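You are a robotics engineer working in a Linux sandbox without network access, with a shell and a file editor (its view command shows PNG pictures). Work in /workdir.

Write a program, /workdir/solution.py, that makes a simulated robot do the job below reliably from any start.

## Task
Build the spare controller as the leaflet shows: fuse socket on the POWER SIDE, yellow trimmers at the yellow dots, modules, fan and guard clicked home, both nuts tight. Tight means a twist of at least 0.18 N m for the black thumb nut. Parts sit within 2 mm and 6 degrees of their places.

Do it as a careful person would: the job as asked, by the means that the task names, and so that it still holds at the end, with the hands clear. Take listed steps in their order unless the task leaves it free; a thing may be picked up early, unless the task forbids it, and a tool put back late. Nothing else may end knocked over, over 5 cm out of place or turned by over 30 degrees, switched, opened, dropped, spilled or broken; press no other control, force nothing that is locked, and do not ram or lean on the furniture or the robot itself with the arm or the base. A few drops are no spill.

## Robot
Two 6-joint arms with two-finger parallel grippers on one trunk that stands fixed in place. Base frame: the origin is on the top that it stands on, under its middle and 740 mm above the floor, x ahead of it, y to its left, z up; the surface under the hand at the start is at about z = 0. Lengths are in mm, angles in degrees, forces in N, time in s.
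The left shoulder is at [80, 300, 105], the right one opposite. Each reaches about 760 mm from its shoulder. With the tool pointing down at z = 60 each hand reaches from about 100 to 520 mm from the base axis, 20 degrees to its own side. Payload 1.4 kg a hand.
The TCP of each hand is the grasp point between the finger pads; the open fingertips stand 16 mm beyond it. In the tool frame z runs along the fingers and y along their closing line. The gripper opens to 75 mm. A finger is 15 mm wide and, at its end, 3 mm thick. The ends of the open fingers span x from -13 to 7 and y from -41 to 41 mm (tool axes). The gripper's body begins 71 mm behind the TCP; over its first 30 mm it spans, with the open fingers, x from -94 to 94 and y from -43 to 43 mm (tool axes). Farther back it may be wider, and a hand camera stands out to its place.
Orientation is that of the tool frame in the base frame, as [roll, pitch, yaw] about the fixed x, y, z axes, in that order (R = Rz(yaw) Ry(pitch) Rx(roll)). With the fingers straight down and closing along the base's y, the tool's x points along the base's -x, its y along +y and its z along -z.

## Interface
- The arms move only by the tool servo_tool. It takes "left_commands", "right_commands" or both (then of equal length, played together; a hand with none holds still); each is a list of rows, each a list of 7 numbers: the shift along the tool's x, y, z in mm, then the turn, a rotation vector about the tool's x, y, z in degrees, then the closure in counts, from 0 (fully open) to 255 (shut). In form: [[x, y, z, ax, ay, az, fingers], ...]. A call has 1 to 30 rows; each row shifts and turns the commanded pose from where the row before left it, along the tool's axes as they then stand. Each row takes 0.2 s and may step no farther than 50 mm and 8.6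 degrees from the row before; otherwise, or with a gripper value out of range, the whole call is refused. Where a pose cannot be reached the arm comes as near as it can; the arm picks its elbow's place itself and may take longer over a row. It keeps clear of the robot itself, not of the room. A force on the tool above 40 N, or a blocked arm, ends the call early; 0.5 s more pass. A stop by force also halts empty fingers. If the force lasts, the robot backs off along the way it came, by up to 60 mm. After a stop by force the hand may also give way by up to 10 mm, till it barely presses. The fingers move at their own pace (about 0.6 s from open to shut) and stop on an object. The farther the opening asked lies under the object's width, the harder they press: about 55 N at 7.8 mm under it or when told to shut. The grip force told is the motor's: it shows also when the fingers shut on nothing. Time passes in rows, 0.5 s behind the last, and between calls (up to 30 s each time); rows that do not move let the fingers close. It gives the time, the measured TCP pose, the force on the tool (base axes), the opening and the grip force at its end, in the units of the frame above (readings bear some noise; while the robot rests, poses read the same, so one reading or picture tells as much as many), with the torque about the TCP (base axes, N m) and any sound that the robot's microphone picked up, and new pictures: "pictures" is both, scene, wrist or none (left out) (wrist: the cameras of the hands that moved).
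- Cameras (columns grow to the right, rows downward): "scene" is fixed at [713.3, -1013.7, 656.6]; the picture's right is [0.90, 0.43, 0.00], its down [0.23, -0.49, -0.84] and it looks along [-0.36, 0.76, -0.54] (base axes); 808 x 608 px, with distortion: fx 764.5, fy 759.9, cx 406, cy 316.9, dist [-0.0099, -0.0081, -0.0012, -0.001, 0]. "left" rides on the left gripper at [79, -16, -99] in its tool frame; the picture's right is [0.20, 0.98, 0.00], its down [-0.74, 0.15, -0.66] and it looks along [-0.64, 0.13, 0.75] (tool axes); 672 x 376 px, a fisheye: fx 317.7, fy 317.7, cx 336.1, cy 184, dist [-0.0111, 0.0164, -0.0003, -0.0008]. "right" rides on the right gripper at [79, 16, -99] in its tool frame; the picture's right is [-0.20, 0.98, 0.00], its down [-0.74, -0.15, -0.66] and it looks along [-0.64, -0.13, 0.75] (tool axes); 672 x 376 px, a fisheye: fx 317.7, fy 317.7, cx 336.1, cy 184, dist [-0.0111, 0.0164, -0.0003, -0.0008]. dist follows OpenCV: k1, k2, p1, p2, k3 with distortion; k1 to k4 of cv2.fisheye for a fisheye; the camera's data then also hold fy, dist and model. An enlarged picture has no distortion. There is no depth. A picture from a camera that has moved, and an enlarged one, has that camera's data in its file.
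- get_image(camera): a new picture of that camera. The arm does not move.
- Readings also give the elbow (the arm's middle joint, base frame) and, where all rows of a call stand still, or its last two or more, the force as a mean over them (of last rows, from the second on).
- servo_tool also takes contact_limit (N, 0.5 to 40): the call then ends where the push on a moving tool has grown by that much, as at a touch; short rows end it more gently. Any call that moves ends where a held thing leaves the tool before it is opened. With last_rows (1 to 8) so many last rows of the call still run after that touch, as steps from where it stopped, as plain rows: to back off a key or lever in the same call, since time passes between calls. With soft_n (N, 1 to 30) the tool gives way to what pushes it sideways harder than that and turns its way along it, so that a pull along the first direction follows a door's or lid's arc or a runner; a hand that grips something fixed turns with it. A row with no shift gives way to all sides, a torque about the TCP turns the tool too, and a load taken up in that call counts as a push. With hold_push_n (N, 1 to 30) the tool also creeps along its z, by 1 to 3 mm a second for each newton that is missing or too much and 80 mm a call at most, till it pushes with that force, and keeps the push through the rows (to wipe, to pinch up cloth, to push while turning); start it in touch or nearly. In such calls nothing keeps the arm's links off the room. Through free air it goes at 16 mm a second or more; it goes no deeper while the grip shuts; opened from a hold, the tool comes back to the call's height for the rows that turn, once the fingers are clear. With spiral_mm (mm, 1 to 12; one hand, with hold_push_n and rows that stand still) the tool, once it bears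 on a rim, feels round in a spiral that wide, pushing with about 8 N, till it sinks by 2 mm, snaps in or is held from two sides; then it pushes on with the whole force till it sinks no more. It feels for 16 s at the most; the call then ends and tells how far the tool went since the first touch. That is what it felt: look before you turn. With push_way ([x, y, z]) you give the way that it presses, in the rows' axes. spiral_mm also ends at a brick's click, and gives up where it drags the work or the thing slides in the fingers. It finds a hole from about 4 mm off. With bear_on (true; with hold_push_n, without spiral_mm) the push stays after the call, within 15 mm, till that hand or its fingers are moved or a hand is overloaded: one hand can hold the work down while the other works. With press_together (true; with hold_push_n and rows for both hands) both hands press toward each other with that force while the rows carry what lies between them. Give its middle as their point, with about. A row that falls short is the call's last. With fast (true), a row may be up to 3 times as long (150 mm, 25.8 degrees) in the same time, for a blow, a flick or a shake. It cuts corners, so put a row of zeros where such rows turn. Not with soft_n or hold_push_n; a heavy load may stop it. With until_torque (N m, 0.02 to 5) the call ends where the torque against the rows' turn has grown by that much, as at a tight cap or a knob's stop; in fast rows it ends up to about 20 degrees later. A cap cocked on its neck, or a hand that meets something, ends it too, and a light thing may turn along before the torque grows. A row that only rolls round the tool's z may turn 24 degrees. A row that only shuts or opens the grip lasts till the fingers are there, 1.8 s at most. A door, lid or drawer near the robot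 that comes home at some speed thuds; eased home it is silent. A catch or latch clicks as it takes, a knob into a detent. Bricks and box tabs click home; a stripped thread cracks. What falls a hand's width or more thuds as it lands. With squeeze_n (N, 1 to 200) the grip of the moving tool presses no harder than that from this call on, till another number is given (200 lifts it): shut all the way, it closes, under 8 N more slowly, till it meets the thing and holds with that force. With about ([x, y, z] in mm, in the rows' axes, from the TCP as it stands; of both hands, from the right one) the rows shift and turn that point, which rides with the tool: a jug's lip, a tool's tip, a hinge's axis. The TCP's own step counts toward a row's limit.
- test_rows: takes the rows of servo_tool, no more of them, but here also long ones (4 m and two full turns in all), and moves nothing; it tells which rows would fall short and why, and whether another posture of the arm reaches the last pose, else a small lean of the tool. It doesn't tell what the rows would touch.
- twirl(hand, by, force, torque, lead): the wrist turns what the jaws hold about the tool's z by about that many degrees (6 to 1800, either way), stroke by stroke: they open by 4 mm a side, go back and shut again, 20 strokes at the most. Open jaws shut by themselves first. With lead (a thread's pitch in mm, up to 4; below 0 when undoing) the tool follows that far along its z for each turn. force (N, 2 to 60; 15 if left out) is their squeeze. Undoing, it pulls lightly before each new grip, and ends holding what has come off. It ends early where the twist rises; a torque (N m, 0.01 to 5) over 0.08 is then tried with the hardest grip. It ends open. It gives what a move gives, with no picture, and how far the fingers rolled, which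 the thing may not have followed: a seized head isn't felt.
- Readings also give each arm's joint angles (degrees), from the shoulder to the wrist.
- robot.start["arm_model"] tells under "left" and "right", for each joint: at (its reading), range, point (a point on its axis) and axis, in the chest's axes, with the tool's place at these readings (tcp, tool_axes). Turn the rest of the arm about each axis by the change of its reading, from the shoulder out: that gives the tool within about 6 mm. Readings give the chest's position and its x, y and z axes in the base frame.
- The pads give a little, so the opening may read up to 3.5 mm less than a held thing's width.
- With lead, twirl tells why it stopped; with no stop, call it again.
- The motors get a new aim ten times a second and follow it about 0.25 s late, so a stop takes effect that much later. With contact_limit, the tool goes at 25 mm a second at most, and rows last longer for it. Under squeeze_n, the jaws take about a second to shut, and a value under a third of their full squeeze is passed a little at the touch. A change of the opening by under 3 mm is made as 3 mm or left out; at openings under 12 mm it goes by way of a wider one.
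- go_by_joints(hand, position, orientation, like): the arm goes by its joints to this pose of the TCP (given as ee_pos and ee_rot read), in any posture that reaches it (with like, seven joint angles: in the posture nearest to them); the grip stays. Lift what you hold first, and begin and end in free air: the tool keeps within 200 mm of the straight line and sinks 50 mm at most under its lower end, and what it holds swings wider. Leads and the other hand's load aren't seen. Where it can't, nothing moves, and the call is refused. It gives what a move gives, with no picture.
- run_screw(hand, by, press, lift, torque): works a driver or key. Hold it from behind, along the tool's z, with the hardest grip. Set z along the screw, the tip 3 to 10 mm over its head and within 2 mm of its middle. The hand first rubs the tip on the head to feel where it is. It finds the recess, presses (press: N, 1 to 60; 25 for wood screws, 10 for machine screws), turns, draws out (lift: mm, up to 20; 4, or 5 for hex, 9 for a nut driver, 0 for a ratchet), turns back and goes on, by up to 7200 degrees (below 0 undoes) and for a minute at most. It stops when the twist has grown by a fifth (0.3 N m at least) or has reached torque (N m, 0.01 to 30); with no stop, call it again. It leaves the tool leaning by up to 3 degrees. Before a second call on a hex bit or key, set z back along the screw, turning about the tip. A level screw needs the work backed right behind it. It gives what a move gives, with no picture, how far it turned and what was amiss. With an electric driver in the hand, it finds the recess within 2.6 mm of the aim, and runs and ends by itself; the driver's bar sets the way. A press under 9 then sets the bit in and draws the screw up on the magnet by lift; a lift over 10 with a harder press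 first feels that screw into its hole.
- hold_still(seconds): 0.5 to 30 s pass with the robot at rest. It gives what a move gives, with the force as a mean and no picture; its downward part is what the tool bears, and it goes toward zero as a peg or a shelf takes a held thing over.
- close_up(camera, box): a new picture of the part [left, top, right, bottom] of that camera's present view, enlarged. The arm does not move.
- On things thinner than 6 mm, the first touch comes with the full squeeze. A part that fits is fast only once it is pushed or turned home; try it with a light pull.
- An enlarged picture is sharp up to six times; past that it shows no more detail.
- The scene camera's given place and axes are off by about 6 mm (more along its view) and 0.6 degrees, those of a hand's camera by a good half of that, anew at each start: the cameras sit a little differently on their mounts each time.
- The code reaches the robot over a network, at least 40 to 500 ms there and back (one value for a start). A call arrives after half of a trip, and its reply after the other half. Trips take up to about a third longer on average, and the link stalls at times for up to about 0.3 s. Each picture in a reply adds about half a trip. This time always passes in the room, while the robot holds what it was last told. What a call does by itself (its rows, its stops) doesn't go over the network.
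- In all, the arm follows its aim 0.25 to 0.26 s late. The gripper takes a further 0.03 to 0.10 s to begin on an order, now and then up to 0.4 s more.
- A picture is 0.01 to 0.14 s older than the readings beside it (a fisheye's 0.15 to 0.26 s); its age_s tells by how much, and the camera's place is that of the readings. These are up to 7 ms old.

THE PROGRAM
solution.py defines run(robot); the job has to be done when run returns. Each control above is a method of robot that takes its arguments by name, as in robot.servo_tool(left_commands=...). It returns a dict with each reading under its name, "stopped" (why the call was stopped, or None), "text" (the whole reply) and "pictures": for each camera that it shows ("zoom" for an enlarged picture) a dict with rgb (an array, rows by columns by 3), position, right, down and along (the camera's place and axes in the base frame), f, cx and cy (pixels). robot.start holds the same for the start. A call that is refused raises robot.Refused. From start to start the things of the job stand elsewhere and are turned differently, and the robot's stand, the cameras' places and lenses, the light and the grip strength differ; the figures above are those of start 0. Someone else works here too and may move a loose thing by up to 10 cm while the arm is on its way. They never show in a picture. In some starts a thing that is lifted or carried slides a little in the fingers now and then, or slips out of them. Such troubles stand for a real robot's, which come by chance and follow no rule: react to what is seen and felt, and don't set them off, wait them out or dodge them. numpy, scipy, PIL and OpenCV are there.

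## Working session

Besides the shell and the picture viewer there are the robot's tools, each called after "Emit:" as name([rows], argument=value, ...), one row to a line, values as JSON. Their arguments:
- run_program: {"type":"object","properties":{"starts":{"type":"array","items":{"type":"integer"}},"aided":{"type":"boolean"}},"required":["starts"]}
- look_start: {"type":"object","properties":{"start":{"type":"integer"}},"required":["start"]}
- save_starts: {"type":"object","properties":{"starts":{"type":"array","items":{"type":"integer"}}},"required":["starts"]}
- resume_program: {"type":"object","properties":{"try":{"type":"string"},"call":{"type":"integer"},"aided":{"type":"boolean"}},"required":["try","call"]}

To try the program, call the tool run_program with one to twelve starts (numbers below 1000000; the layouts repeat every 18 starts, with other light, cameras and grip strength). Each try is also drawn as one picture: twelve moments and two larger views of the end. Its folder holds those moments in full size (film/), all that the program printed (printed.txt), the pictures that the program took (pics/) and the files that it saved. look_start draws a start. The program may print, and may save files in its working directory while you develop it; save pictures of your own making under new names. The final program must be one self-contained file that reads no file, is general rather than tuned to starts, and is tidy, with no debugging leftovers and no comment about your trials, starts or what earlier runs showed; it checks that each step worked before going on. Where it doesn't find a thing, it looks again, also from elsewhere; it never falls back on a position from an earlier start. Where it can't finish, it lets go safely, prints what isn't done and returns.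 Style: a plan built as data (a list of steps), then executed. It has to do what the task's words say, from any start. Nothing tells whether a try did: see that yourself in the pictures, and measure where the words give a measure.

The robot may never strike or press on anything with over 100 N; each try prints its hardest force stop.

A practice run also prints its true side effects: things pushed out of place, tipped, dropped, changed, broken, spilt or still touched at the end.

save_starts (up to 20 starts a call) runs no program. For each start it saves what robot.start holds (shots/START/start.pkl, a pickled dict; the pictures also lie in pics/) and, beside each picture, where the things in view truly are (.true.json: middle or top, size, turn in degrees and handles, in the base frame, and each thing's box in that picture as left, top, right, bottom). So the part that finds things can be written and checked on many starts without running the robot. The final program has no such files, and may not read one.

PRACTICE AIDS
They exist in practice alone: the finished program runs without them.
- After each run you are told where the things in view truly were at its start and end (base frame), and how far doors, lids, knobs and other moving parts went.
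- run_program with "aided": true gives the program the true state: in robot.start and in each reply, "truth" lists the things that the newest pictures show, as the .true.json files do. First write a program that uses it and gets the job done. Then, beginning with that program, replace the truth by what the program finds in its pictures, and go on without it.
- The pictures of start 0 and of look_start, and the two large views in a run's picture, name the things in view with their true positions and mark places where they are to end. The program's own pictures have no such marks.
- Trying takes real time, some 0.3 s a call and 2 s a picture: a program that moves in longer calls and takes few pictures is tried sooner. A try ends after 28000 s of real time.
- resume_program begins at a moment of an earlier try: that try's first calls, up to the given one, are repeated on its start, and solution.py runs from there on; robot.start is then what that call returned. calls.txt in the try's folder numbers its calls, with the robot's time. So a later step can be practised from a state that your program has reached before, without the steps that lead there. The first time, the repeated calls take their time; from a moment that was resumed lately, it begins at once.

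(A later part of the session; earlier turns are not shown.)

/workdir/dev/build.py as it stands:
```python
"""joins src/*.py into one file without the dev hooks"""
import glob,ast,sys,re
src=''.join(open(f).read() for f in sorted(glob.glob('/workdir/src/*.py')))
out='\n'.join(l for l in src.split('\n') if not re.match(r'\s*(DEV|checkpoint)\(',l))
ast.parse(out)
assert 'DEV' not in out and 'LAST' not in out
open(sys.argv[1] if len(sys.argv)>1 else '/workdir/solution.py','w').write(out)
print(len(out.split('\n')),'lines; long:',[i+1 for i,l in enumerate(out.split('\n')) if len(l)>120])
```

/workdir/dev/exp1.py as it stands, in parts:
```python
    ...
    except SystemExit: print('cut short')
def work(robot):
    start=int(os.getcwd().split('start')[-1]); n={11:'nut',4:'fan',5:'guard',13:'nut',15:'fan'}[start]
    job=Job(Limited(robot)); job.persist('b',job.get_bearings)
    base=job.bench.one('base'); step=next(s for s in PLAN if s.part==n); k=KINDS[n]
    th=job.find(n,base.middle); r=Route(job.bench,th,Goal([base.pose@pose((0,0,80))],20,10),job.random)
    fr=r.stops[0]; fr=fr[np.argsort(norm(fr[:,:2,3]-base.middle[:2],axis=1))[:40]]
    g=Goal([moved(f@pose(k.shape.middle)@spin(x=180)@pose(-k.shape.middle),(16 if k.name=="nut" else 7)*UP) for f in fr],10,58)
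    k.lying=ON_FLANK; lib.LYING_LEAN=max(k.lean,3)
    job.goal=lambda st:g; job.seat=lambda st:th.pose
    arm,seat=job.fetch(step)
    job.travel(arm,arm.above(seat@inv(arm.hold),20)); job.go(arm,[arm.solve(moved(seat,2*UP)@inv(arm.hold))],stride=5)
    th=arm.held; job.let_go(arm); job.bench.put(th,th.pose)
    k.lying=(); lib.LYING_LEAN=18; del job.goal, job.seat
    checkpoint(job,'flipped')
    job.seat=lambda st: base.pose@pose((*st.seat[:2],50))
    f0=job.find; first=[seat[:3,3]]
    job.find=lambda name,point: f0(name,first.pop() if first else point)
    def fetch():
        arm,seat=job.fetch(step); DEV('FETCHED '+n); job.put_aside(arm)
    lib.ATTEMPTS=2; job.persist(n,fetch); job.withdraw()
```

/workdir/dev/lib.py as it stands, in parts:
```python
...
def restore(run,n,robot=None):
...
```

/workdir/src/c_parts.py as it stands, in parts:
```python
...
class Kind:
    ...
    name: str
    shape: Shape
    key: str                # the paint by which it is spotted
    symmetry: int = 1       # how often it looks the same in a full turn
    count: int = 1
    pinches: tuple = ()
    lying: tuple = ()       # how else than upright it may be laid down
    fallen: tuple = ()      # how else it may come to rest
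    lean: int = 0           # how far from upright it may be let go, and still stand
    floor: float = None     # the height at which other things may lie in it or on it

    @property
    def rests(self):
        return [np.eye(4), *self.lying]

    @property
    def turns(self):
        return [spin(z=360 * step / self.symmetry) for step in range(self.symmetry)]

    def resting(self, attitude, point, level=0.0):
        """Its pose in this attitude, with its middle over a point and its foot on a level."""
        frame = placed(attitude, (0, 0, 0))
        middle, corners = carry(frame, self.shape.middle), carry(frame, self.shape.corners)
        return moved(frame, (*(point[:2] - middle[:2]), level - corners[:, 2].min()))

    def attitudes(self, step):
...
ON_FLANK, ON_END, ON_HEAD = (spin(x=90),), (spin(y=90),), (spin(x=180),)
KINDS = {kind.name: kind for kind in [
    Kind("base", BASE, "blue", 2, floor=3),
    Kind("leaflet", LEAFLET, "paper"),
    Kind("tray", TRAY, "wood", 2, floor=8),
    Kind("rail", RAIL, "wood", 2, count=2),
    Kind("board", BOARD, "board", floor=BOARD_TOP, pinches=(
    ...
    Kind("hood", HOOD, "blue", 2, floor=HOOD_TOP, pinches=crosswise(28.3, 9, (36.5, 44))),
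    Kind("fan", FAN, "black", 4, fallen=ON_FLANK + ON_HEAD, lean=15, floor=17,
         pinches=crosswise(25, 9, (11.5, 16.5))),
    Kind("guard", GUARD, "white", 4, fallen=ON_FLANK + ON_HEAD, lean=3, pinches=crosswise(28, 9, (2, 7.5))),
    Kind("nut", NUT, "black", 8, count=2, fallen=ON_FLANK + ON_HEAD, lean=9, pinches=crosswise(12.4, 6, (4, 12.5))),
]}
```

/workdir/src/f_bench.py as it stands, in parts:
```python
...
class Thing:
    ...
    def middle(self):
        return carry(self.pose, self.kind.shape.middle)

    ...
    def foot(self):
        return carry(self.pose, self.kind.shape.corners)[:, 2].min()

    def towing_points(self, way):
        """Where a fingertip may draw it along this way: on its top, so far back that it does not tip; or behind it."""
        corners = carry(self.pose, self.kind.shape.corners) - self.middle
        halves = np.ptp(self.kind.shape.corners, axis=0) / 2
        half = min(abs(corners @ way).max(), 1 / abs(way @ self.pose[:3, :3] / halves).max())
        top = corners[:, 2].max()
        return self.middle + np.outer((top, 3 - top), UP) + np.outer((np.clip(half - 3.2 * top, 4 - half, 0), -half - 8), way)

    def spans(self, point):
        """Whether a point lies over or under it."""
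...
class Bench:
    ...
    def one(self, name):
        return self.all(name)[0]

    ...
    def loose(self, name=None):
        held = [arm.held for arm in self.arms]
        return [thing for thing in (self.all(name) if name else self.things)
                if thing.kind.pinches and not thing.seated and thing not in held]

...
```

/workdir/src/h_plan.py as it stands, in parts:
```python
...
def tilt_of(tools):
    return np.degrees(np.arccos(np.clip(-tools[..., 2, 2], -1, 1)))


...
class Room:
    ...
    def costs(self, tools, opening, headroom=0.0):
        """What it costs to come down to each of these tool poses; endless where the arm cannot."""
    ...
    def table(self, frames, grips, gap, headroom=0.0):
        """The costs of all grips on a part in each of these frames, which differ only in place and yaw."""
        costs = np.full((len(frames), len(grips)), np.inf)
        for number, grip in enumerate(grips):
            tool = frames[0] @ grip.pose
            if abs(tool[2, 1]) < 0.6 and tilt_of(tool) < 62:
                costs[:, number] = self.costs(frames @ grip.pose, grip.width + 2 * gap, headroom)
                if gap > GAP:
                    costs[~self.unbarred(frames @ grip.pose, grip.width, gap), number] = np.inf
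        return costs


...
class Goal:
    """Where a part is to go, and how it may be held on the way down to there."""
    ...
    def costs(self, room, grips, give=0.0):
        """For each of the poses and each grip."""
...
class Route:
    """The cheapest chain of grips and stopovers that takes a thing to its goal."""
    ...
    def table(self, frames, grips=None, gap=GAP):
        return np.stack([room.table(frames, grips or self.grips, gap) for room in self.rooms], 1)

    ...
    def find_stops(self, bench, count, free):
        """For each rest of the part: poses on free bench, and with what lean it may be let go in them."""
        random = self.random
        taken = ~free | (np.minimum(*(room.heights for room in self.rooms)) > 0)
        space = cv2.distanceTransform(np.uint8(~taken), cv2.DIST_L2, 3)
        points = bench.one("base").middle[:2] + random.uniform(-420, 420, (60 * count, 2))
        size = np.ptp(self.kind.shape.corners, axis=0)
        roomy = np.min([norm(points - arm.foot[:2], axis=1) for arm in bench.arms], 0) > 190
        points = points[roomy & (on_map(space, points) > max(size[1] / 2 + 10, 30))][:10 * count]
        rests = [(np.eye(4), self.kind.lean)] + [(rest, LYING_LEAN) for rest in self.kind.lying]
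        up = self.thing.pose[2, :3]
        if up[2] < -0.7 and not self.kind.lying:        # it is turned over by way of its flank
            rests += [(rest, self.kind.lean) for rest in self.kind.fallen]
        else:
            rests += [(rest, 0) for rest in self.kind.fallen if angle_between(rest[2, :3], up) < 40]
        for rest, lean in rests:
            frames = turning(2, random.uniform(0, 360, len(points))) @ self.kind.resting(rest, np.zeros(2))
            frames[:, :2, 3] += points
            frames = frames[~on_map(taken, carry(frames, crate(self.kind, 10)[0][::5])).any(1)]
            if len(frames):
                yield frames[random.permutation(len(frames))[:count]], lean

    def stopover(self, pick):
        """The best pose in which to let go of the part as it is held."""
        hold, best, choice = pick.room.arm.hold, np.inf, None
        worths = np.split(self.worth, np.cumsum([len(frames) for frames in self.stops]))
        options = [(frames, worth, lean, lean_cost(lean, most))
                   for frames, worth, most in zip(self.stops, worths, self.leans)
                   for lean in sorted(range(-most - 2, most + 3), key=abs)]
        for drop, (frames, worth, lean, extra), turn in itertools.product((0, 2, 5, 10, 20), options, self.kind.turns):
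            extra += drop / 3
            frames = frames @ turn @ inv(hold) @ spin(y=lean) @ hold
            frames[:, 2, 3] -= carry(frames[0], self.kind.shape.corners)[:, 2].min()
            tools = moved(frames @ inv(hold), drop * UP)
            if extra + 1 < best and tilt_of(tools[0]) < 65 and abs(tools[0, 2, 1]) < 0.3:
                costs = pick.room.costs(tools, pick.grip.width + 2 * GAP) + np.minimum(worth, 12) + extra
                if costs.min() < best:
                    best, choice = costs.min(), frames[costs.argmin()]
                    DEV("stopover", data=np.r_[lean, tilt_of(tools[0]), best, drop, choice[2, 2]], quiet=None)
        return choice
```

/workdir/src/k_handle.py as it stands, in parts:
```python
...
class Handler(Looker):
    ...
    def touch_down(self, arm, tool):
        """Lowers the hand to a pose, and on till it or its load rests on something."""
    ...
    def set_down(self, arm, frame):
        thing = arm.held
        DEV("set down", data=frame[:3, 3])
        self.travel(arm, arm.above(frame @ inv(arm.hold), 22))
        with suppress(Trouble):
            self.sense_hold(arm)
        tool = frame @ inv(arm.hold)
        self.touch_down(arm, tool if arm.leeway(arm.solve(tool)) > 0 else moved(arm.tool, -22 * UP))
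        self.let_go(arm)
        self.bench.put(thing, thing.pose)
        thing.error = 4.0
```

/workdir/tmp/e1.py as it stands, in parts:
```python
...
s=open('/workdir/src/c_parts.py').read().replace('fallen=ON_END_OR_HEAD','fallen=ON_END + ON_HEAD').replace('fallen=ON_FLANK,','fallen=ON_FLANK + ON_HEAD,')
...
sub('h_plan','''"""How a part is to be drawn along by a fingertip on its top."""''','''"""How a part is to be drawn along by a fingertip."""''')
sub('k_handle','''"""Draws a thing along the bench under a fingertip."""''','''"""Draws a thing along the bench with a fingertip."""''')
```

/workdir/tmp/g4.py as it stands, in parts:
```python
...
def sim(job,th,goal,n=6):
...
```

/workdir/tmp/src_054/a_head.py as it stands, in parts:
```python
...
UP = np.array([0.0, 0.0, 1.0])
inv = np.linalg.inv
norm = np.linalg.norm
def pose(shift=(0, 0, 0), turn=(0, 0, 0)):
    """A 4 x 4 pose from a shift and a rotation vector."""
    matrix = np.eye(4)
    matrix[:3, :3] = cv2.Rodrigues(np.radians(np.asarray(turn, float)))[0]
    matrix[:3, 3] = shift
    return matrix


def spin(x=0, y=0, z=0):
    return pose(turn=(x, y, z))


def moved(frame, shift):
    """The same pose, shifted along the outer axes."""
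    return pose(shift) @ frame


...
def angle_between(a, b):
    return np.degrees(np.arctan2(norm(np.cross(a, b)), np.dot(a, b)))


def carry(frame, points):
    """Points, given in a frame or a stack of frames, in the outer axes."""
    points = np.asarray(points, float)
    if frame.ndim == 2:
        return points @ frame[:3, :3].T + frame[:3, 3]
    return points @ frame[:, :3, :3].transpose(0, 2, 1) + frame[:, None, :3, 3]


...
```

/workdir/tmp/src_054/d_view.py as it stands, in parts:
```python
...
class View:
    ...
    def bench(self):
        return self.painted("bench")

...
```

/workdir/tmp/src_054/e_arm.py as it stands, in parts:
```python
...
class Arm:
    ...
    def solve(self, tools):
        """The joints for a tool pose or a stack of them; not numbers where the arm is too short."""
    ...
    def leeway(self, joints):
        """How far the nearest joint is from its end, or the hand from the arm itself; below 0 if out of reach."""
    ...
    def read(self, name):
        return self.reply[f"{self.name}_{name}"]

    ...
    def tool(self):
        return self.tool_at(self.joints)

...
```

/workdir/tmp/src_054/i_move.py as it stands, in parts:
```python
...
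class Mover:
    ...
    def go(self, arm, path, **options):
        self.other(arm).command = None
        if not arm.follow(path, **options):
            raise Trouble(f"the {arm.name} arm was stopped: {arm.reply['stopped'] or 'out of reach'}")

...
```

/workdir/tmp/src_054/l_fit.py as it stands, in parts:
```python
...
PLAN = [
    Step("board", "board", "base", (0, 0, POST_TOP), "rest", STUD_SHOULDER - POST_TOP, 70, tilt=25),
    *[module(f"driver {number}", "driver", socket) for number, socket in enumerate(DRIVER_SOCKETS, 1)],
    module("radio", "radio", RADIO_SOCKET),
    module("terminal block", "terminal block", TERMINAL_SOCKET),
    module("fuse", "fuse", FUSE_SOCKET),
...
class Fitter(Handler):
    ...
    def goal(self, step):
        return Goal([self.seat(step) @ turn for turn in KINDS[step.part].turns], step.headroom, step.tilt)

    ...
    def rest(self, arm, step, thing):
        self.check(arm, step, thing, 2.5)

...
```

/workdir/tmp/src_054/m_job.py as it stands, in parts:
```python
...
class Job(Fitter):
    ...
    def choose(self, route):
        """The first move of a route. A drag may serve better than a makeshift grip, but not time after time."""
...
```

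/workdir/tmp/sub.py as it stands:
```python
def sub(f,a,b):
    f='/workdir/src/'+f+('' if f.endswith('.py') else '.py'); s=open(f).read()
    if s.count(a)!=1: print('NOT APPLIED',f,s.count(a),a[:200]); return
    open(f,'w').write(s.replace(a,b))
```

View /workdir/tmp/m.png

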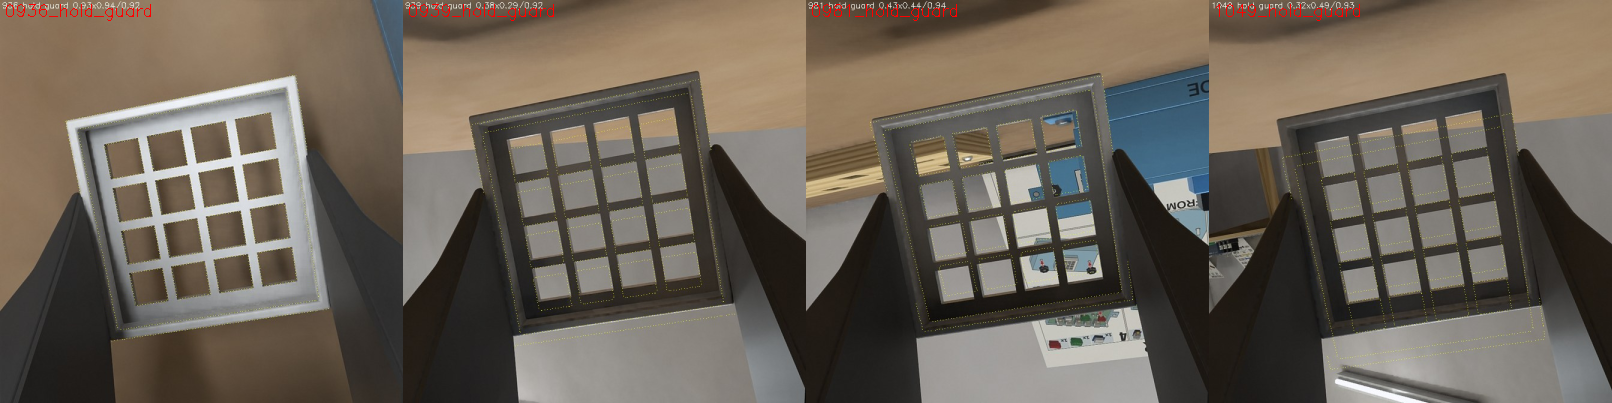

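```bash
cd /workdir/tmp; cat > e6.py <<'E'
from sub import sub
sub('c_parts','''    lean: int = 0           # how far from upright it may be let go, and still stand
''','''    lean: int = 0           # how far from upright it may be let go, and still stand
    halfway: tuple = ()     # how it is let go on its way from its head to its feet, and how high over the bench
''')
sub('c_parts','''fallen=ON_FLANK + ON_HEAD, lean=15, floor=17,''','''fallen=ON_FLANK + ON_HEAD, lean=15, halfway=ON_FLANK, floor=17,''')
sub('c_parts','''fallen=ON_FLANK + ON_HEAD, lean=3, pinches=''','''fallen=ON_FLANK + ON_HEAD, halfway=(pose(22 * UP, (66, 0, 0)),),
         pinches=''')
sub('c_parts','''fallen=ON_FLANK + ON_HEAD, lean=9, pinches=''','''fallen=ON_FLANK + ON_HEAD, lean=9, halfway=ON_FLANK,
         pinches=''')
sub('h_plan','''        if up[2] < -0.7 and not self.kind.lying:        # it is turned over by way of its flank
            rests += [(rest, self.kind.lean) for rest in self.kind.fallen]
        else:
            rests += [(rest, 0) for rest in self.kind.fallen if angle_between(rest[2, :3], up) < 40]
''','''        rests += [(rest, 0) for rest in self.kind.fallen if angle_between(rest[2, :3], up) < 40]
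        rests += [(rest, self.kind.lean) for rest in self.kind.halfway if up[2] < -0.7]
''')
sub('h_plan','''self.kind.resting(rest, np.zeros(2))''','''self.kind.resting(rest, np.zeros(2), rest[2, 3])''')
sub('h_plan','''            frames = frames @ turn @ inv(hold) @ spin(y=lean) @ hold
            frames[:, 2, 3] -= carry(frames[0], self.kind.shape.corners)[:, 2].min()
''','''            foot = self.kind.foot(frames[0])
            frames = frames @ turn @ inv(hold) @ spin(y=lean) @ hold
            frames[:, 2, 3] += foot - self.kind.foot(frames[0])
''')
sub('h_plan','tilt_of(tools[0]) < 65','tilt_of(tools[0]) < 71')
sub('h_plan','abs(tool[2, 1]) < 0.6 and tilt_of(tool) < 62','abs(tool[2, 1]) < 0.6 and tilt_of(tool) < 68')
sub('c_parts','''        middle, corners = carry(frame, self.shape.middle), carry(frame, self.shape.corners)
        return moved(frame, (*(point[:2] - middle[:2]), level - corners[:, 2].min()))
''','''        return moved(frame, (*(point[:2] - carry(frame, self.shape.middle)[:2]), level - self.foot(frame)))
''')
sub('c_parts','''    def resting(self, attitude, point, level=0.0):''','''    def foot(self, frame):
        return carry(frame, self.shape.corners)[:, 2].min()

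    def resting(self, attitude, point, level=0.0):''')
sub('f_bench','''        return carry(self.pose, self.kind.shape.corners)[:, 2].min()''','''        return self.kind.foot(self.pose)''')
sub('k_handle','''        self.touch_down(arm, tool if arm.leeway(arm.solve(tool)) > 0 else moved(arm.tool, -22 * UP))
''','''        tool = tool if arm.leeway(arm.solve(tool)) > 0 else moved(arm.tool, -22 * UP)
        if thing.kind.foot(frame) > 10:     # it is to tip over onto its feet
            self.go(arm, [arm.solve(tool)], stride=6)
        else:
            self.touch_down(arm, tool)
''')
sub('f_bench','''        top = corners[:, 2].max()
        return self.middle + np.outer((top, 3 - top), UP) + np.outer((np.clip(half - 3.2 * top, 4 - half, 0), -half - 8), way)
''','''        top = corners[:, 2].max()
        return (self.middle + top * UP + np.clip(half - 3.2 * top, 4 - half, 0) * way,
                self.middle + (3 - top) * UP - (half + 8) * way)
''')
sub('f_bench','''"""Where a fingertip may draw it along this way: on its top, so far back that it does not tip; or behind it."""''','''"""Where a fingertip may draw it this way: on its top, so far back that it does not tip; or behind it."""''')
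E
python e6.py; cat > g6.py <<'E'
from g4 import *
for run,n in (('054_start143',717),('054_start147',801)):
    for name in ('guard','fan','nut'):
      job=restore(run,n); st=next(s for s in PLAN if s.part==name); th=job.bench.loose(name)[0]
      th.pose=th.kind.resting(th.pose@spin(x=180),th.middle)
      print(run,n,name,th.middle.round(),sim(job,th,job.goal(st)),flush=True)
job=restore('055_start11',int([l.split()[0] for l in open('/workdir/runs/055_start11/log.txt') if 'CHECKPOINT bearings' in l][0]))
base=job.bench.one('base'); k=KINDS['guard']; th=job.bench.loose('guard')[0]
r=Route(job.bench,th,Goal([base.pose@pose((0,0,80))],20,10),job.random)
fr=r.stops[0]; fr=fr[np.argsort(norm(fr[:,:2,3]-base.middle[:2],axis=1))[:60]]
g=Goal([k.resting(f@spin(x=108),f[:3,3],22) for f in fr],10,67)
print('flip',sim(job,th,g))
E
python g6.py 2>&1 | grep -v choose
```

```text
054_start143 717 guard [ 722. -402.    5.] top[-15.  40.]t37/7.2s | top[-44.  40.]t32/5.7s | pick c2.4 t42 up-1.0/5.8s | pick c0.5 t30 up-1.0/7.9s | pick c0.7 t3 up-1.0/7.4s | pick c0.4 t3 up-1.0/7.5s
054_start143 717 fan [ 627. -253.   10.] pick c5.3 t30 up-1.0/5.0s | pick c2.4 t36 up-0.0/3.2s | pick c1.0 t0 up1.0/1.7s | OK
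054_start143 717 nut [ 510. -154.    7.] pick c5.5 t0 up-1.0/6.0s | pick c4.1 t48 up-1.0/5.6s | pick c2.6 t36 up-0.0/3.3s | pick c1.1 t0 up1.0/2.3s | OK
054_start147 801 guard [409. 177.   5.] pick c0.4 t39 up-1.0/10.1s | pick c0.5 t33 up-1.0/7.2s | pick c0.3 t3 up-1.0/7.0s | pick c0.2 t30 up-1.0/6.8s | pick c0.4 t30 up-1.0/7.1s | pick c0.6 t0 up-1.0/7.5s
054_start147 801 fan [461. 316.  10.] pick c5.4 t15 up-1.0/5.2s | pick c4.0 t48 up-1.0/4.7s | pick c2.4 t39 up-0.0/2.6s | pick c1.0 t0 up1.0/2.0s | OK
054_start147 801 nut [450. 457.   7.] pick c5.5 t48 up-1.0/4.8s | pick c2.6 t36 up-0.0/3.2s | pick c1.0 t0 up1.0/2.1s | OK
flip pick c0.5 t33 up1.0/7.5s | pick c0.7 t27 up1.0/5.5s | pick c1.0 t24 up1.0/5.8s | pick c0.4 t3 up1.0/7.3s | pick c0.3 t3 up1.0/6.9s | pick c0.4 t3 up1.0/7.1s
```

```bash
cd /workdir/tmp; cat > g5.py <<'E'
from g4 import *
job=restore('054_start147',801); st=next(s for s in PLAN if s.part=='guard'); th=job.bench.loose('guard')[0]
th.pose=th.kind.resting(th.pose@spin(x=180),th.middle)
for a,h in ((66,22),(66,35),(70,22),(70,35),(74,22),(66,50)):
      th.kind.halfway=(pose(h*UP,(a,0,0)),)
      r=Route(job.bench,th,job.goal(st),job.random)
      for fr in r.stops[-1:]:
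        t=np.isfinite(r.table(fr)); ok=t.any((0,1)).reshape(4,120)
        print(a,h,'up',fr[0][2,:3].round(1),len(fr),[[int(i) for i in np.flatnonzero(o!=np.roll(o,1))*3] for o in ok],t.reshape(-1,4,120)[:,1,44:48].sum(0),r.values.min())
E
python g5.py
```

```text
66 22 up [0.  0.9 0.4] 120 [[144, 261], [150, 270], [], []] [0 0 0 0] 1.0561671141963862
66 35 up [0.  0.9 0.4] 120 [[138, 270], [144, 273], [], []] [0 0 0 0] 1.0561671141963862
70 22 up [0.  0.9 0.3] 120 [[138, 258], [147, 267], [], []] [0 0 0 0] 1.0561671141963862
70 35 up [0.  0.9 0.3] 120 [[135, 267], [138, 270], [], []] [ 0  0  9 12] 1.0561671141963862
74 22 up [0.  1.  0.3] 120 [[135, 255], [141, 261], [], []] [0 0 0 5] 1.0561671141963862
66 50 up [0.  0.9 0.4] 120 [[138, 273], [138, 273], [], []] [ 0  0 14 19] 1.0561671141963862
```

```bash
cd /workdir/tmp; cat > e7.py <<'E'
from sub import sub
sub('c_parts','pose(22 * UP, (66, 0, 0))','pose(38 * UP, (70, 0, 0))')
sub('k_handle','thing.kind.foot(frame) > 10','thing.kind.foot(frame) > 25')
sub('h_plan','best, choice = costs.min(), frames[costs.argmin()]','best, choice = costs.min(), moved(frames[costs.argmin()], drop * UP)')
sub('h_plan','abs(tool[2, 1]) < 0.6 and tilt_of(tool) < 68','abs(tool[2, 1]) < 0.6 and tilt_of(tool) < 64')
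sub('h_plan','tilt_of(tools[0]) < 71','tilt_of(tools[0]) < 68')
E
python e7.py; sed -i "s/for name in ('guard','fan','nut')/for name in ('guard',)/; s/f@spin(x=108),f\[:3,3\],22)/f@spin(x=103),f[:3,3],38)/" g6.py; python g6.py 2>&1 | grep -v choose
cd ..; python - <<'E'
s=open('dev/exp1.py').read()
s=s.replace("n={11:'nut',4:'fan',5:'guard',13:'nut',15:'fan'}[start]","n='guard'").replace('[:40]]','[:60]]').replace('>330','>230')
import re
s=re.sub(r"    g=Goal\(.*\n    k.lying=.*\n","    g=Goal([k.resting(f@spin(x=103),f[:3,3],38) for f in fr],10,67)\n",s)
s=s.replace("k.lying=(); lib.LYING_LEAN=18; ","").replace("def work(robot):\n","def work(robot):\n    lib.ATTEMPTS=2\n")
open('dev/exp2.py','w').write(s)
E
sed -n 10,30p dev/exp2.py
```

```text
054_start143 717 guard [ 722. -402.    5.] top[-84. -77.]t40/5.2s | pick c5.6 t42 up-1.0/4.4s | pick c3.8 t48 up-1.0/5.0s | pick c3.5 t0 up0.0/3.2s | pick c2.4 t42 up0.0/2.4s | pick c1.1 t0 up1.0/1.6s | OK
054_start147 801 guard [409. 177.   5.] pick c4.1 t0 up-1.0/4.8s | pick c3.9 t48 up-1.0/4.8s | pick c3.9 t6 up0.0/3.2s | pick c2.5 t42 up0.0/2.7s | pick c1.1 t0 up1.0/1.6s | OK
flip pick c3.4 t48 up1.0/5.1s | OK
    try: work(robot)
    except SystemExit: print('cut short')
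def work(robot):
    lib.ATTEMPTS=2
    start=int(os.getcwd().split('start')[-1]); n='guard'
    job=Job(Limited(robot)); job.persist('b',job.get_bearings)
    base=job.bench.one('base'); step=next(s for s in PLAN if s.part==n); k=KINDS[n]
    th=job.find(n,base.middle); r=Route(job.bench,th,Goal([base.pose@pose((0,0,80))],20,10),job.random)
    fr=r.stops[0]; fr=fr[np.argsort(norm(fr[:,:2,3]-base.middle[:2],axis=1))[:60]]
    g=Goal([k.resting(f@spin(x=103),f[:3,3],38) for f in fr],10,67)
    job.goal=lambda st:g; job.seat=lambda st:th.pose
    arm,seat=job.fetch(step)
    job.travel(arm,arm.above(seat@inv(arm.hold),20)); job.go(arm,[arm.solve(moved(seat,2*UP)@inv(arm.hold))],stride=5)
    th=arm.held; job.let_go(arm); job.bench.put(th,th.pose)
    del job.goal, job.seat
    checkpoint(job,'flipped')
    job.seat=lambda st: base.pose@pose((*st.seat[:2],50))
    f0=job.find; first=[seat[:3,3]]
    job.find=lambda name,point: f0(name,first.pop() if first else point)
    def fetch():
        arm,seat=job.fetch(step); DEV('FETCHED '+n); job.put_aside(arm)
```

```bash
cd /workdir; cp dev/exp2.py solution.py
```

```text
(no output)
```

Emit:
run_program(starts=[5,13])

```text
start 5: the program crashed; ended at 202 s after 70 calls; force stops 0; side effects: none; picture: runs/058_start5/film.png
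truly, at the start (base frame, mm): circuit board middle [264.0, 391.0, 16.0], turned 106.0 degrees; blue hood middle [475.0, 376.0, 23.0], turned 6.0 degrees; motor driver middle [126.0, -244.0, 8.0], turned -168.0 degrees; motor driver middle [192.0, 124.0, 8.0], turned -67.0 degrees; motor driver middle [574.0, -273.0, 8.0], turned -57.0 degrees; motor driver middle [145.0, -20.0, 8.0], turned -90.0 degrees; motor driver middle [570.0, -200.0, 8.0], turned -74.0 degrees; red fuse middle [204.0, -108.0, 4.0], turned 108.0 degrees; terminal block middle [309.0, -318.0, 7.0], turned -177.0 degrees; radio module middle [153.0, -183.0, 8.0], turned -106.0 degrees; black fan middle [453.0, -76.0, 10.0], turned -30.0 degrees; white fan guard middle [402.0, -179.0, 5.0], turned 89.0 degrees; black thumb nut middle [395.0, 165.0, 8.0], turned 166.0 degrees; black thumb nut middle [392.0, 74.0, 8.0], turned -78.0 degrees; t-shaped letter middle [345.0, -455.0, 9.0], turned 175.0 degrees; l-shaped letter middle [260.0, -455.0, 9.0], turned 80.0 degrees
truly, at the end (base frame, mm): circuit board middle [264.0, 391.0, 16.0], turned 106.0 degrees; blue hood middle [475.0, 376.0, 23.0], turned 6.0 degrees; motor driver middle [126.0, -244.0, 8.0], turned -168.0 degrees; motor driver middle [192.0, 124.0, 8.0], turned -67.0 degrees; motor driver middle [574.0, -273.0, 8.0], turned -57.0 degrees; motor driver middle [145.0, -20.0, 8.0], turned -90.0 degrees; motor driver middle [570.0, -200.0, 8.0], turned -74.0 degrees; red fuse middle [204.0, -108.0, 4.0], turned 108.0 degrees; terminal block middle [309.0, -318.0, 7.0], turned -177.0 degrees; radio module middle [153.0, -183.0, 8.0], turned -106.0 degrees; black fan middle [453.0, -76.0, 10.0], turned -30.0 degrees; white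 fan guard middle [429.0, -234.0, 5.0], turned 152.0 degrees; black thumb nut middle [395.0, 165.0, 8.0], turned 166.0 degrees; black thumb nut middle [392.0, 74.0, 8.0], turned -78.0 degrees; t-shaped letter middle [345.0, -455.0, 9.0], turned 175.0 degrees; l-shaped letter middle [260.0, -455.0, 9.0], turned 80.0 degrees
Traceback (most recent call last):
  File "solution.py", line 10, in run
    try: work(robot)
         ~~~~^^^^^^^
  File "solution.py", line 22, in work
    job.travel(arm,arm.above(seat@inv(arm.hold),20)); job.go(arm,[arm.solve(moved(seat,2*UP)@inv(arm.hold))],stride=5)
    ~~~~~~~~~~^^^^^^^^^^^^^^^^^^^^^^^^^^^^^^^^^^^^^^
  File "solution_src", line 1677, in travel
  File "solution_src", line 1632, in go
lib.Trouble: the right arm was stopped: stopped in row 8 (right hand): the held thing left the tool; the commanded pose is now the measured one

start 13: the program ran to its end; ended at 481 s after 231 calls; force stops 0; side effects: none; picture: runs/058_start13/film.png
truly, at the start (base frame, mm): circuit board middle [163.0, -128.0, 10.0], turned -23.0 degrees; blue hood middle [286.0, 74.0, 23.0], turned 123.0 degrees; motor driver middle [262.0, -328.0, 8.0], turned 152.0 degrees; motor driver middle [462.0, -86.0, 8.0], turned -32.0 degrees; motor driver middle [408.0, -359.0, 8.0], turned -81.0 degrees; motor driver middle [397.0, -99.0, 8.0], turned 125.0 degrees; motor driver middle [290.0, -276.0, 8.0], turned 135.0 degrees; red fuse middle [488.0, -328.0, 19.0], turned -45.0 degrees; terminal block middle [493.0, -426.0, 7.0], turned 164.0 degrees; radio module middle [724.0, -370.0, 8.0], turned -13.0 degrees; black fan middle [590.0, -177.0, 10.0], turned -115.0 degrees; white fan guard middle [650.0, -296.0, 5.0],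 turned -22.0 degrees; black thumb nut middle [425.0, 36.0, 8.0], turned 66.0 degrees; black thumb nut middle [498.0, -166.0, 8.0], turned -4.0 degrees; leaflet middle [581.0, 73.0, 133.0], turned -45.0 degrees; l-shaped letter middle [718.0, -562.0, 9.0], turned 125.0 degrees
truly, at the end (base frame, mm): 
cut short
```

```bash
cd /workdir; python dev/build.py >/dev/null 2>&1; cd runs; for s in 5 13; do echo == $s; grep -E ' drag |TROUBLE|route |CHECKP|spot guard|hold |set down|STOPPED|FETCH' 058_start$s/log.txt | cut -c1-125 | tail -n +3| head -44; done; grep -B1 -A3 "left the tool" 058_start5/replies.txt | cut -c1-200 | head; grep -c "held thing left" 05[0-4]_*/log.txt | grep -v ":0" | tr '\n' ' '
```

```text
== 5
38 spot guard 0.92x0.99/1.00 [ 399.3 -183.3    4.8    3.9]
38 route guard left  [   1.8    8.    56.    48.   399.3 -183.3    4.8]
41 route guard right  [ 903.6    7.8   56.    39.6  432.9 -276.4    5.1]
69 hold guard 0.73x0.99/0.96 [-1.8  0.1  1.4 -1.2 -0.2 -1.1 55.2]
70    >  servo_tool stopped in row 8 (right hand): the held thing left the tool; the commanded pose is now the measured one S
== 13
37 spot guard 0.96x0.99/1.00 [ 651.2 -296.6    4.9    1.1]
37 route guard right  [   1.8    8.    56.    48.2  651.2 -296.6    4.9]
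49 hold guard 0.61x0.92/0.99 [ 2.1  0.3  2.5  0.3  4.9  0.2 54.7]
55 CHECKPOINT flipped  [wall 126 cpu 50 mem 289] t=125
58 spot guard 0.90x0.94/1.00 [ 288.6 -394.6    4.8   -0.8]
61 spot guard 0.76x0.97/1.00 [ 288.1 -395.8    4.8   -0. ]
64 spot guard 0.90x0.85/1.00 [ 288.2 -394.9    4.8   -0.6]
64 route guard right  [   4.8    8.    56.     0.1  288.2 -394.9    4.8]
73 hold guard 0.85x0.87/0.96 [-0.2 -0.5  0.2  0.1  0.  -0.  54.9]
73 set down  [ 315.5 -360.5    9.5    0.     0.1    3.8    0.    -1. ]
76 hold guard 0.88x0.88/0.96 [-0.2  0.3 -0.4  0.3 -0.2  0.  54.9]
77    >  servo_tool stopped in row 11 (right hand): the force on the tool changed by as much as was asked; the commanded pose
83 spot guard 0.93x1.00/1.00 [ 310.9 -359.3    4.8   -0.6]
83 route guard right  [   4.7    8.    56.     0.1  310.9 -359.3    4.8]
92 hold guard 0.84x0.94/0.96 [-0.7 -0.3 -0.  -0.2 -0.   0.  54.9]
92 set down  [ 345.7 -336.5    9.5    0.     0.3    3.7    0.    -1. ]
95 hold guard 0.90x0.90/0.96 [ 0.5  0.3 -0.1  0.3 -0.1  0.2 54.9]
96    >  servo_tool stopped in row 12 (right hand): the force on the tool changed by as much as was asked; the commanded pose
102 spot guard 0.95x0.97/1.00 [ 344.6 -335.7    4.8   -0.9]
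102 route guard right  [   4.9    8.    56.     0.1  344.6 -335.7    4.8]
111 hold guard 0.84x0.89/0.96 [-0.4 -0.4  0.  -0.2 -0.1  0.  54.9]
111 set down  [ 328.4 -366.5    9.5    0.     0.2    3.9    0.    -1. ]
114 hold guard 0.88x0.86/0.96 [ 0.   0.1 -0.   0.2 -0.1  0.1 54.9]
115    >  servo_tool stopped in row 12 (right hand): the force on the tool changed by as much as was asked; the commanded pos
121 spot guard 0.93x0.98/1.00 [ 325.2 -363.6    4.8   -0.8]
121 route guard right  [   4.8    8.    56.     0.1  325.2 -363.6    4.8]
130 hold guard 0.85x0.93/0.95 [-0.8  0.2  0.1 -0.2 -0.2 -0.3 54.9]
130 set down  [ 379.9 -430.6    9.5    0.     0.4    3.8    0.    -1. ]
133 hold guard 0.90x0.80/0.96 [ 0.6 -0.2 -0.2  0.2 -0.1  0.2 54.9]
134    >  servo_tool stopped in row 11 (right hand): the force on the tool changed by as much as was asked; the commanded pos
140 spot guard 0.94x0.99/1.00 [ 378.7 -429.3    4.8   -0.6]
140 route guard right  [   4.9    8.    56.     0.1  378.7 -429.3    4.8]
151 hold guard 0.87x0.79/0.96 [ 0.8 -0.1  0.5 -0.2  0.1  0.1 54.9]
151 set down  [ 355.3 -438.7    9.5    0.     0.2    3.9    0.    -1. ]
154 hold guard 0.88x0.87/0.96 [ 0.1 -0.4 -0.4  0.1 -0.1 -0.  54.9]
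155    >  servo_tool stopped in row 12 (right hand): the force on the tool changed by as much as was asked; the commanded pos
161 spot guard 0.94x1.00/1.00 [ 352.8 -438.7    4.8    0.3]
161 route guard right  [   4.8    8.    56.     0.1  352.8 -438.7    4.8]
173 hold guard 0.90x0.74/0.96 [ 1.  -0.2  0.2 -0.3  0.2 -0.  54.9]
173 set down  [ 349.5 -428.3   11.5    0.     0.3    4.5    2.    -1. ]
176 hold guard 0.86x0.95/0.96 [-0.2 -0.2  0.4  0.  -0.3  0.1 54.9]
183 spot guard 0.93x1.00/1.00 [ 348.  -428.6    4.8    0.8]
183 route guard right  [   4.9    8.    56.     0.1  348.  -428.6    4.8]
195 hold guard 0.86x0.92/0.96 [-0.1 -0.3 -0.2  0.1  0.1 -0.1 54.9]
chest axes: [[1.0, 0.0, 0.0], [0.0, 1.0, 0.0], [0.0, 0.0, 1.0]]
stopped in row 8 (right hand): the held thing left the tool; the commanded pose is now the measured one
050_start123/log.txt:2 050_start125/log.txt:2 050_start129/log.txt:3 050_start144/log.txt:2 051_start130/log.txt:3 051_start131/log.txt:2 051_start135/log.txt:6 054_start142/log.txt:1 054_start143/log.txt:4 054_start147/log.txt:4 054_start149/log.txt:1 
```

```bash
cd /workdir/tmp; cat > e8.py <<'E'
from sub import sub
sub('c_parts','pose(38 * UP, (70, 0, 0))','pose(52 * UP, (71, 0, 0))')
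sub('h_plan','tilt_of(tool) < 64','tilt_of(tool) < 71')
sub('h_plan','tilt_of(tools[0]) < 68','tilt_of(tools[0]) < 75')
E
python e8.py; cat > g5.py <<'E'
from g4 import *
job=restore('058_start13',55); st=next(s for s in PLAN if s.part=='guard'); th=job.bench.loose('guard')[0]; k=th.kind
base=job.bench.one('base'); goal=Goal([base.pose@pose((0,0,50))@t for t in k.turns],22,10); rnd=np.random.default_rng(1)
for trial in range(6):
    th.pose=k.resting(spin(z=rnd.uniform(0,360))@spin(x=180),np.array([330,-400.])+rnd.uniform(-50,50,2)); out=[]
    for n in range(6):
        r=Route(job.bench,th,goal,job.random); m=job.choose(r)
        if trial==0==n: print(np.isfinite(r.table(r.stops[-1])).reshape(-1,4,120)[:,1,42:48].sum(0))
        if isinstance(m,Drag): out.append('drag'); th.pose=moved(th.pose,m.shift); continue
        arm=m.room.arm; arm.hold=inv(m.grip.pose)@pose(th.kind.shape.middle)@spin(*rnd.normal(0,.6,3))@pose(-th.kind.shape.middle); arm.held=th; f=r.stopover(m); arm.held=None
        out.append(f'c{m.cost:.1f} t{tilt_of(th.pose@m.approach):.0f}>{f[2,2]:.2f}')
        if f[2,2]>-.5: break
        th.pose=k.resting(spin(*rnd.normal(0,.5,2),rnd.normal(0,2))@f,f[:3,3]+rnd.normal(0,3,3))
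    print(out,flush=True)
E
python g5.py | grep -v choose
```

```text
[ 0  5  6  9 11 14]
['c3.7 t39>0.33']
['c3.8 t39>0.33']
['c4.8 t0>-1.00', 'c3.7 t48>0.33']
['c4.8 t0>-1.00', 'c3.7 t48>0.33']
['c3.7 t39>0.33']
['c5.0 t0>-1.00', 'c4.9 t1>-1.00', 'c3.6 t48>0.33']
```

```bash
cd /workdir && python dev/build.py && wc -l solution.py && awk 'length>120' solution.py | head && python -c "import ast;ast.parse(open('solution.py').read())" && cat dev/exp2.py && cat dev/full.py && cat tmp/s.sh && ls runs | tail -20
```

```text
2421 lines; long: []
2420 solution.py
import sys; sys.path.insert(0,'/workdir/dev')
import lib,os,re
import numpy as np
from lib import *
class Limited(Counted):
    def __getattr__(s,name):
        if COUNT[0]>230: raise SystemExit
        return Counted.__getattr__(s,name)
def run(robot):
    try: work(robot)
    except SystemExit: print('cut short')
def work(robot):
    lib.ATTEMPTS=2
    start=int(os.getcwd().split('start')[-1]); n='guard'
    job=Job(Limited(robot)); job.persist('b',job.get_bearings)
    base=job.bench.one('base'); step=next(s for s in PLAN if s.part==n); k=KINDS[n]
    th=job.find(n,base.middle); r=Route(job.bench,th,Goal([base.pose@pose((0,0,80))],20,10),job.random)
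    fr=r.stops[0]; fr=fr[np.argsort(norm(fr[:,:2,3]-base.middle[:2],axis=1))[:60]]
    g=Goal([k.resting(f@spin(x=103),f[:3,3],38) for f in fr],10,67)
    job.goal=lambda st:g; job.seat=lambda st:th.pose
    arm,seat=job.fetch(step)
    job.travel(arm,arm.above(seat@inv(arm.hold),20)); job.go(arm,[arm.solve(moved(seat,2*UP)@inv(arm.hold))],stride=5)
    th=arm.held; job.let_go(arm); job.bench.put(th,th.pose)
    del job.goal, job.seat
    checkpoint(job,'flipped')
    job.seat=lambda st: base.pose@pose((*st.seat[:2],50))
    f0=job.find; first=[seat[:3,3]]
    job.find=lambda name,point: f0(name,first.pop() if first else point)
    def fetch():
        arm,seat=job.fetch(step); DEV('FETCHED '+n); job.put_aside(arm)
    lib.ATTEMPTS=2; job.persist(n,fetch); job.withdraw()
import sys; sys.path.insert(0,'/workdir/dev')
import lib
def run(robot):
    lib.run(lib.Counted(robot))
    lib.DEV('END',data=f'maxrss {__import__("resource").getrusage(0).ru_maxrss//1024} MB wall {lib.time.time()-lib.T0:.0f} cpu {lib.time.process_time():.0f}')
#!/bin/bash
# summary of runs: s.sh 034
for d in /workdir/runs/$1*; do echo "== $(basename $d) layout $(( ${d##*start} % 18 ))"; grep -E 'TROUBLE|END|EXC|Error|drag' $d/log.txt | cut -c1-${2:-220}; grep -E 'CHECKPOINT .*(done|bearings)' $d/log.txt | awk '{printf "%s:%s%s ", $1,$3,($4=="done"||$3=="bearings")?"":$4}'; echo; done
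054_start142
054_start143
054_start145
054_start146
054_start147
054_start149
054_start155
055_start0
055_start11
055_start14
055_start16
055_start4
055_start8
056_start11
056_start13
056_start4
056_start5
057_start142
058_start13
058_start5
```

```bash
cd /workdir && cp solution.py tmp/solution_1307.py && cp dev/exp2.py solution.py
```

```text
(no output)
```

Emit:
run_program(starts=[13,5])

```text
start 13: the program ran to its end; ended at 485 s after 231 calls; force stops 0; side effects: none; picture: runs/059_start13/film.png
truly, at the start (base frame, mm): circuit board middle [163.0, -128.0, 10.0], turned -23.0 degrees; blue hood middle [286.0, 74.0, 23.0], turned 123.0 degrees; motor driver middle [262.0, -328.0, 8.0], turned 152.0 degrees; motor driver middle [462.0, -86.0, 8.0], turned -32.0 degrees; motor driver middle [408.0, -359.0, 8.0], turned -81.0 degrees; motor driver middle [397.0, -99.0, 8.0], turned 125.0 degrees; motor driver middle [290.0, -276.0, 8.0], turned 135.0 degrees; red fuse middle [488.0, -328.0, 19.0], turned -45.0 degrees; terminal block middle [493.0, -426.0, 7.0], turned 164.0 degrees; radio module middle [724.0, -370.0, 8.0], turned -13.0 degrees; black fan middle [590.0, -177.0, 10.0], turned -115.0 degrees; white fan guard middle [650.0, -296.0, 5.0], turned -22.0 degrees; black thumb nut middle [425.0, 36.0, 8.0], turned 66.0 degrees; black thumb nut middle [498.0, -166.0, 8.0], turned -4.0 degrees; leaflet middle [581.0, 73.0, 133.0], turned -45.0 degrees; l-shaped letter middle [718.0, -562.0, 9.0], turned 125.0 degrees
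truly, at the end (base frame, mm): circuit board middle [163.0, -128.0, 10.0], turned -23.0 degrees; blue hood middle [286.0, 74.0, 23.0], turned 123.0 degrees; motor driver middle [262.0, -328.0, 8.0], turned 152.0 degrees; motor driver middle [462.0, -86.0, 8.0], turned -32.0 degrees; motor driver middle [408.0, -359.0, 8.0], turned -81.0 degrees; motor driver middle [397.0, -99.0, 8.0], turned 125.0 degrees; motor driver middle [290.0, -276.0, 8.0], turned 135.0 degrees; red fuse middle [488.0, -328.0, 19.0], turned -45.0 degrees; terminal block middle [493.0, -426.0, 7.0], turned 164.0 degrees; radio module middle [724.0, -370.0, 8.0], turned -13.0 degrees; black fan middle [590.0, -177.0, 10.0], turned -115.0 degrees; white fan guard middle [327.0, -348.0, 5.0], turned -4.0 degrees; black thumb nut middle [425.0, 36.0, 8.0], turned 66.0 degrees; black thumb nut middle [498.0, -166.0, 8.0], turned -4.0 degrees; leaflet middle [-192.0, 558.0, 133.0], turned -45.0 degrees; blue motor plate middle [-211.0, 298.0, 6.0], turned -49.0 degrees
cut short

start 5: the program ran to its end; ended at 667 s after 231 calls; force stops 0; side effects: none; picture: runs/059_start5/film.png
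truly, at the start (base frame, mm): circuit board middle [264.0, 391.0, 16.0], turned 106.0 degrees; blue hood middle [475.0, 376.0, 23.0], turned 6.0 degrees; motor driver middle [126.0, -244.0, 8.0], turned -168.0 degrees; motor driver middle [192.0, 124.0, 8.0], turned -67.0 degrees; motor driver middle [574.0, -273.0, 8.0], turned -57.0 degrees; motor driver middle [145.0, -20.0, 8.0], turned -90.0 degrees; motor driver middle [570.0, -200.0, 8.0], turned -74.0 degrees; red fuse middle [204.0, -108.0, 4.0], turned 108.0 degrees; terminal block middle [309.0, -318.0, 7.0], turned -177.0 degrees; radio module middle [153.0, -183.0, 8.0], turned -106.0 degrees; black fan middle [453.0, -76.0, 10.0], turned -30.0 degrees; white fan guard middle [402.0, -179.0, 5.0], turned 89.0 degrees; black thumb nut middle [395.0, 165.0, 8.0], turned 166.0 degrees; black thumb nut middle [392.0, 74.0, 8.0], turned -78.0 degrees; t-shaped letter middle [345.0, -455.0, 9.0], turned 175.0 degrees; l-shaped letter middle [260.0, -455.0, 9.0], turned 80.0 degrees
truly, at the end (base frame, mm): circuit board middle [264.0, 391.0, 16.0], turned 106.0 degrees; blue hood middle [475.0, 376.0, 23.0], turned 6.0 degrees; motor driver middle [126.0, -244.0, 8.0], turned -168.0 degrees; motor driver middle [192.0, 124.0, 8.0], turned -67.0 degrees; motor driver middle [574.0, -273.0, 8.0], turned -57.0 degrees; motor driver middle [145.0, -20.0, 8.0], turned -90.0 degrees; motor driver middle [570.0, -200.0, 8.0], turned -74.0 degrees; red fuse middle [204.0, -108.0, 4.0], turned 108.0 degrees; terminal block middle [309.0, -318.0, 7.0], turned -177.0 degrees; radio module middle [153.0, -183.0, 8.0], turned -106.0 degrees; black fan middle [453.0, -76.0, 10.0], turned -29.0 degrees; white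 fan guard middle [407.0, -196.0, 5.0], turned -100.0 degrees; black thumb nut middle [395.0, 165.0, 8.0], turned 166.0 degrees; black thumb nut middle [392.0, 74.0, 8.0], turned -78.0 degrees; t-shaped letter middle [345.0, -455.0, 9.0], turned 175.0 degrees; leaflet middle [610.0, 48.0, 133.0], turned -88.0 degrees
cut short
```

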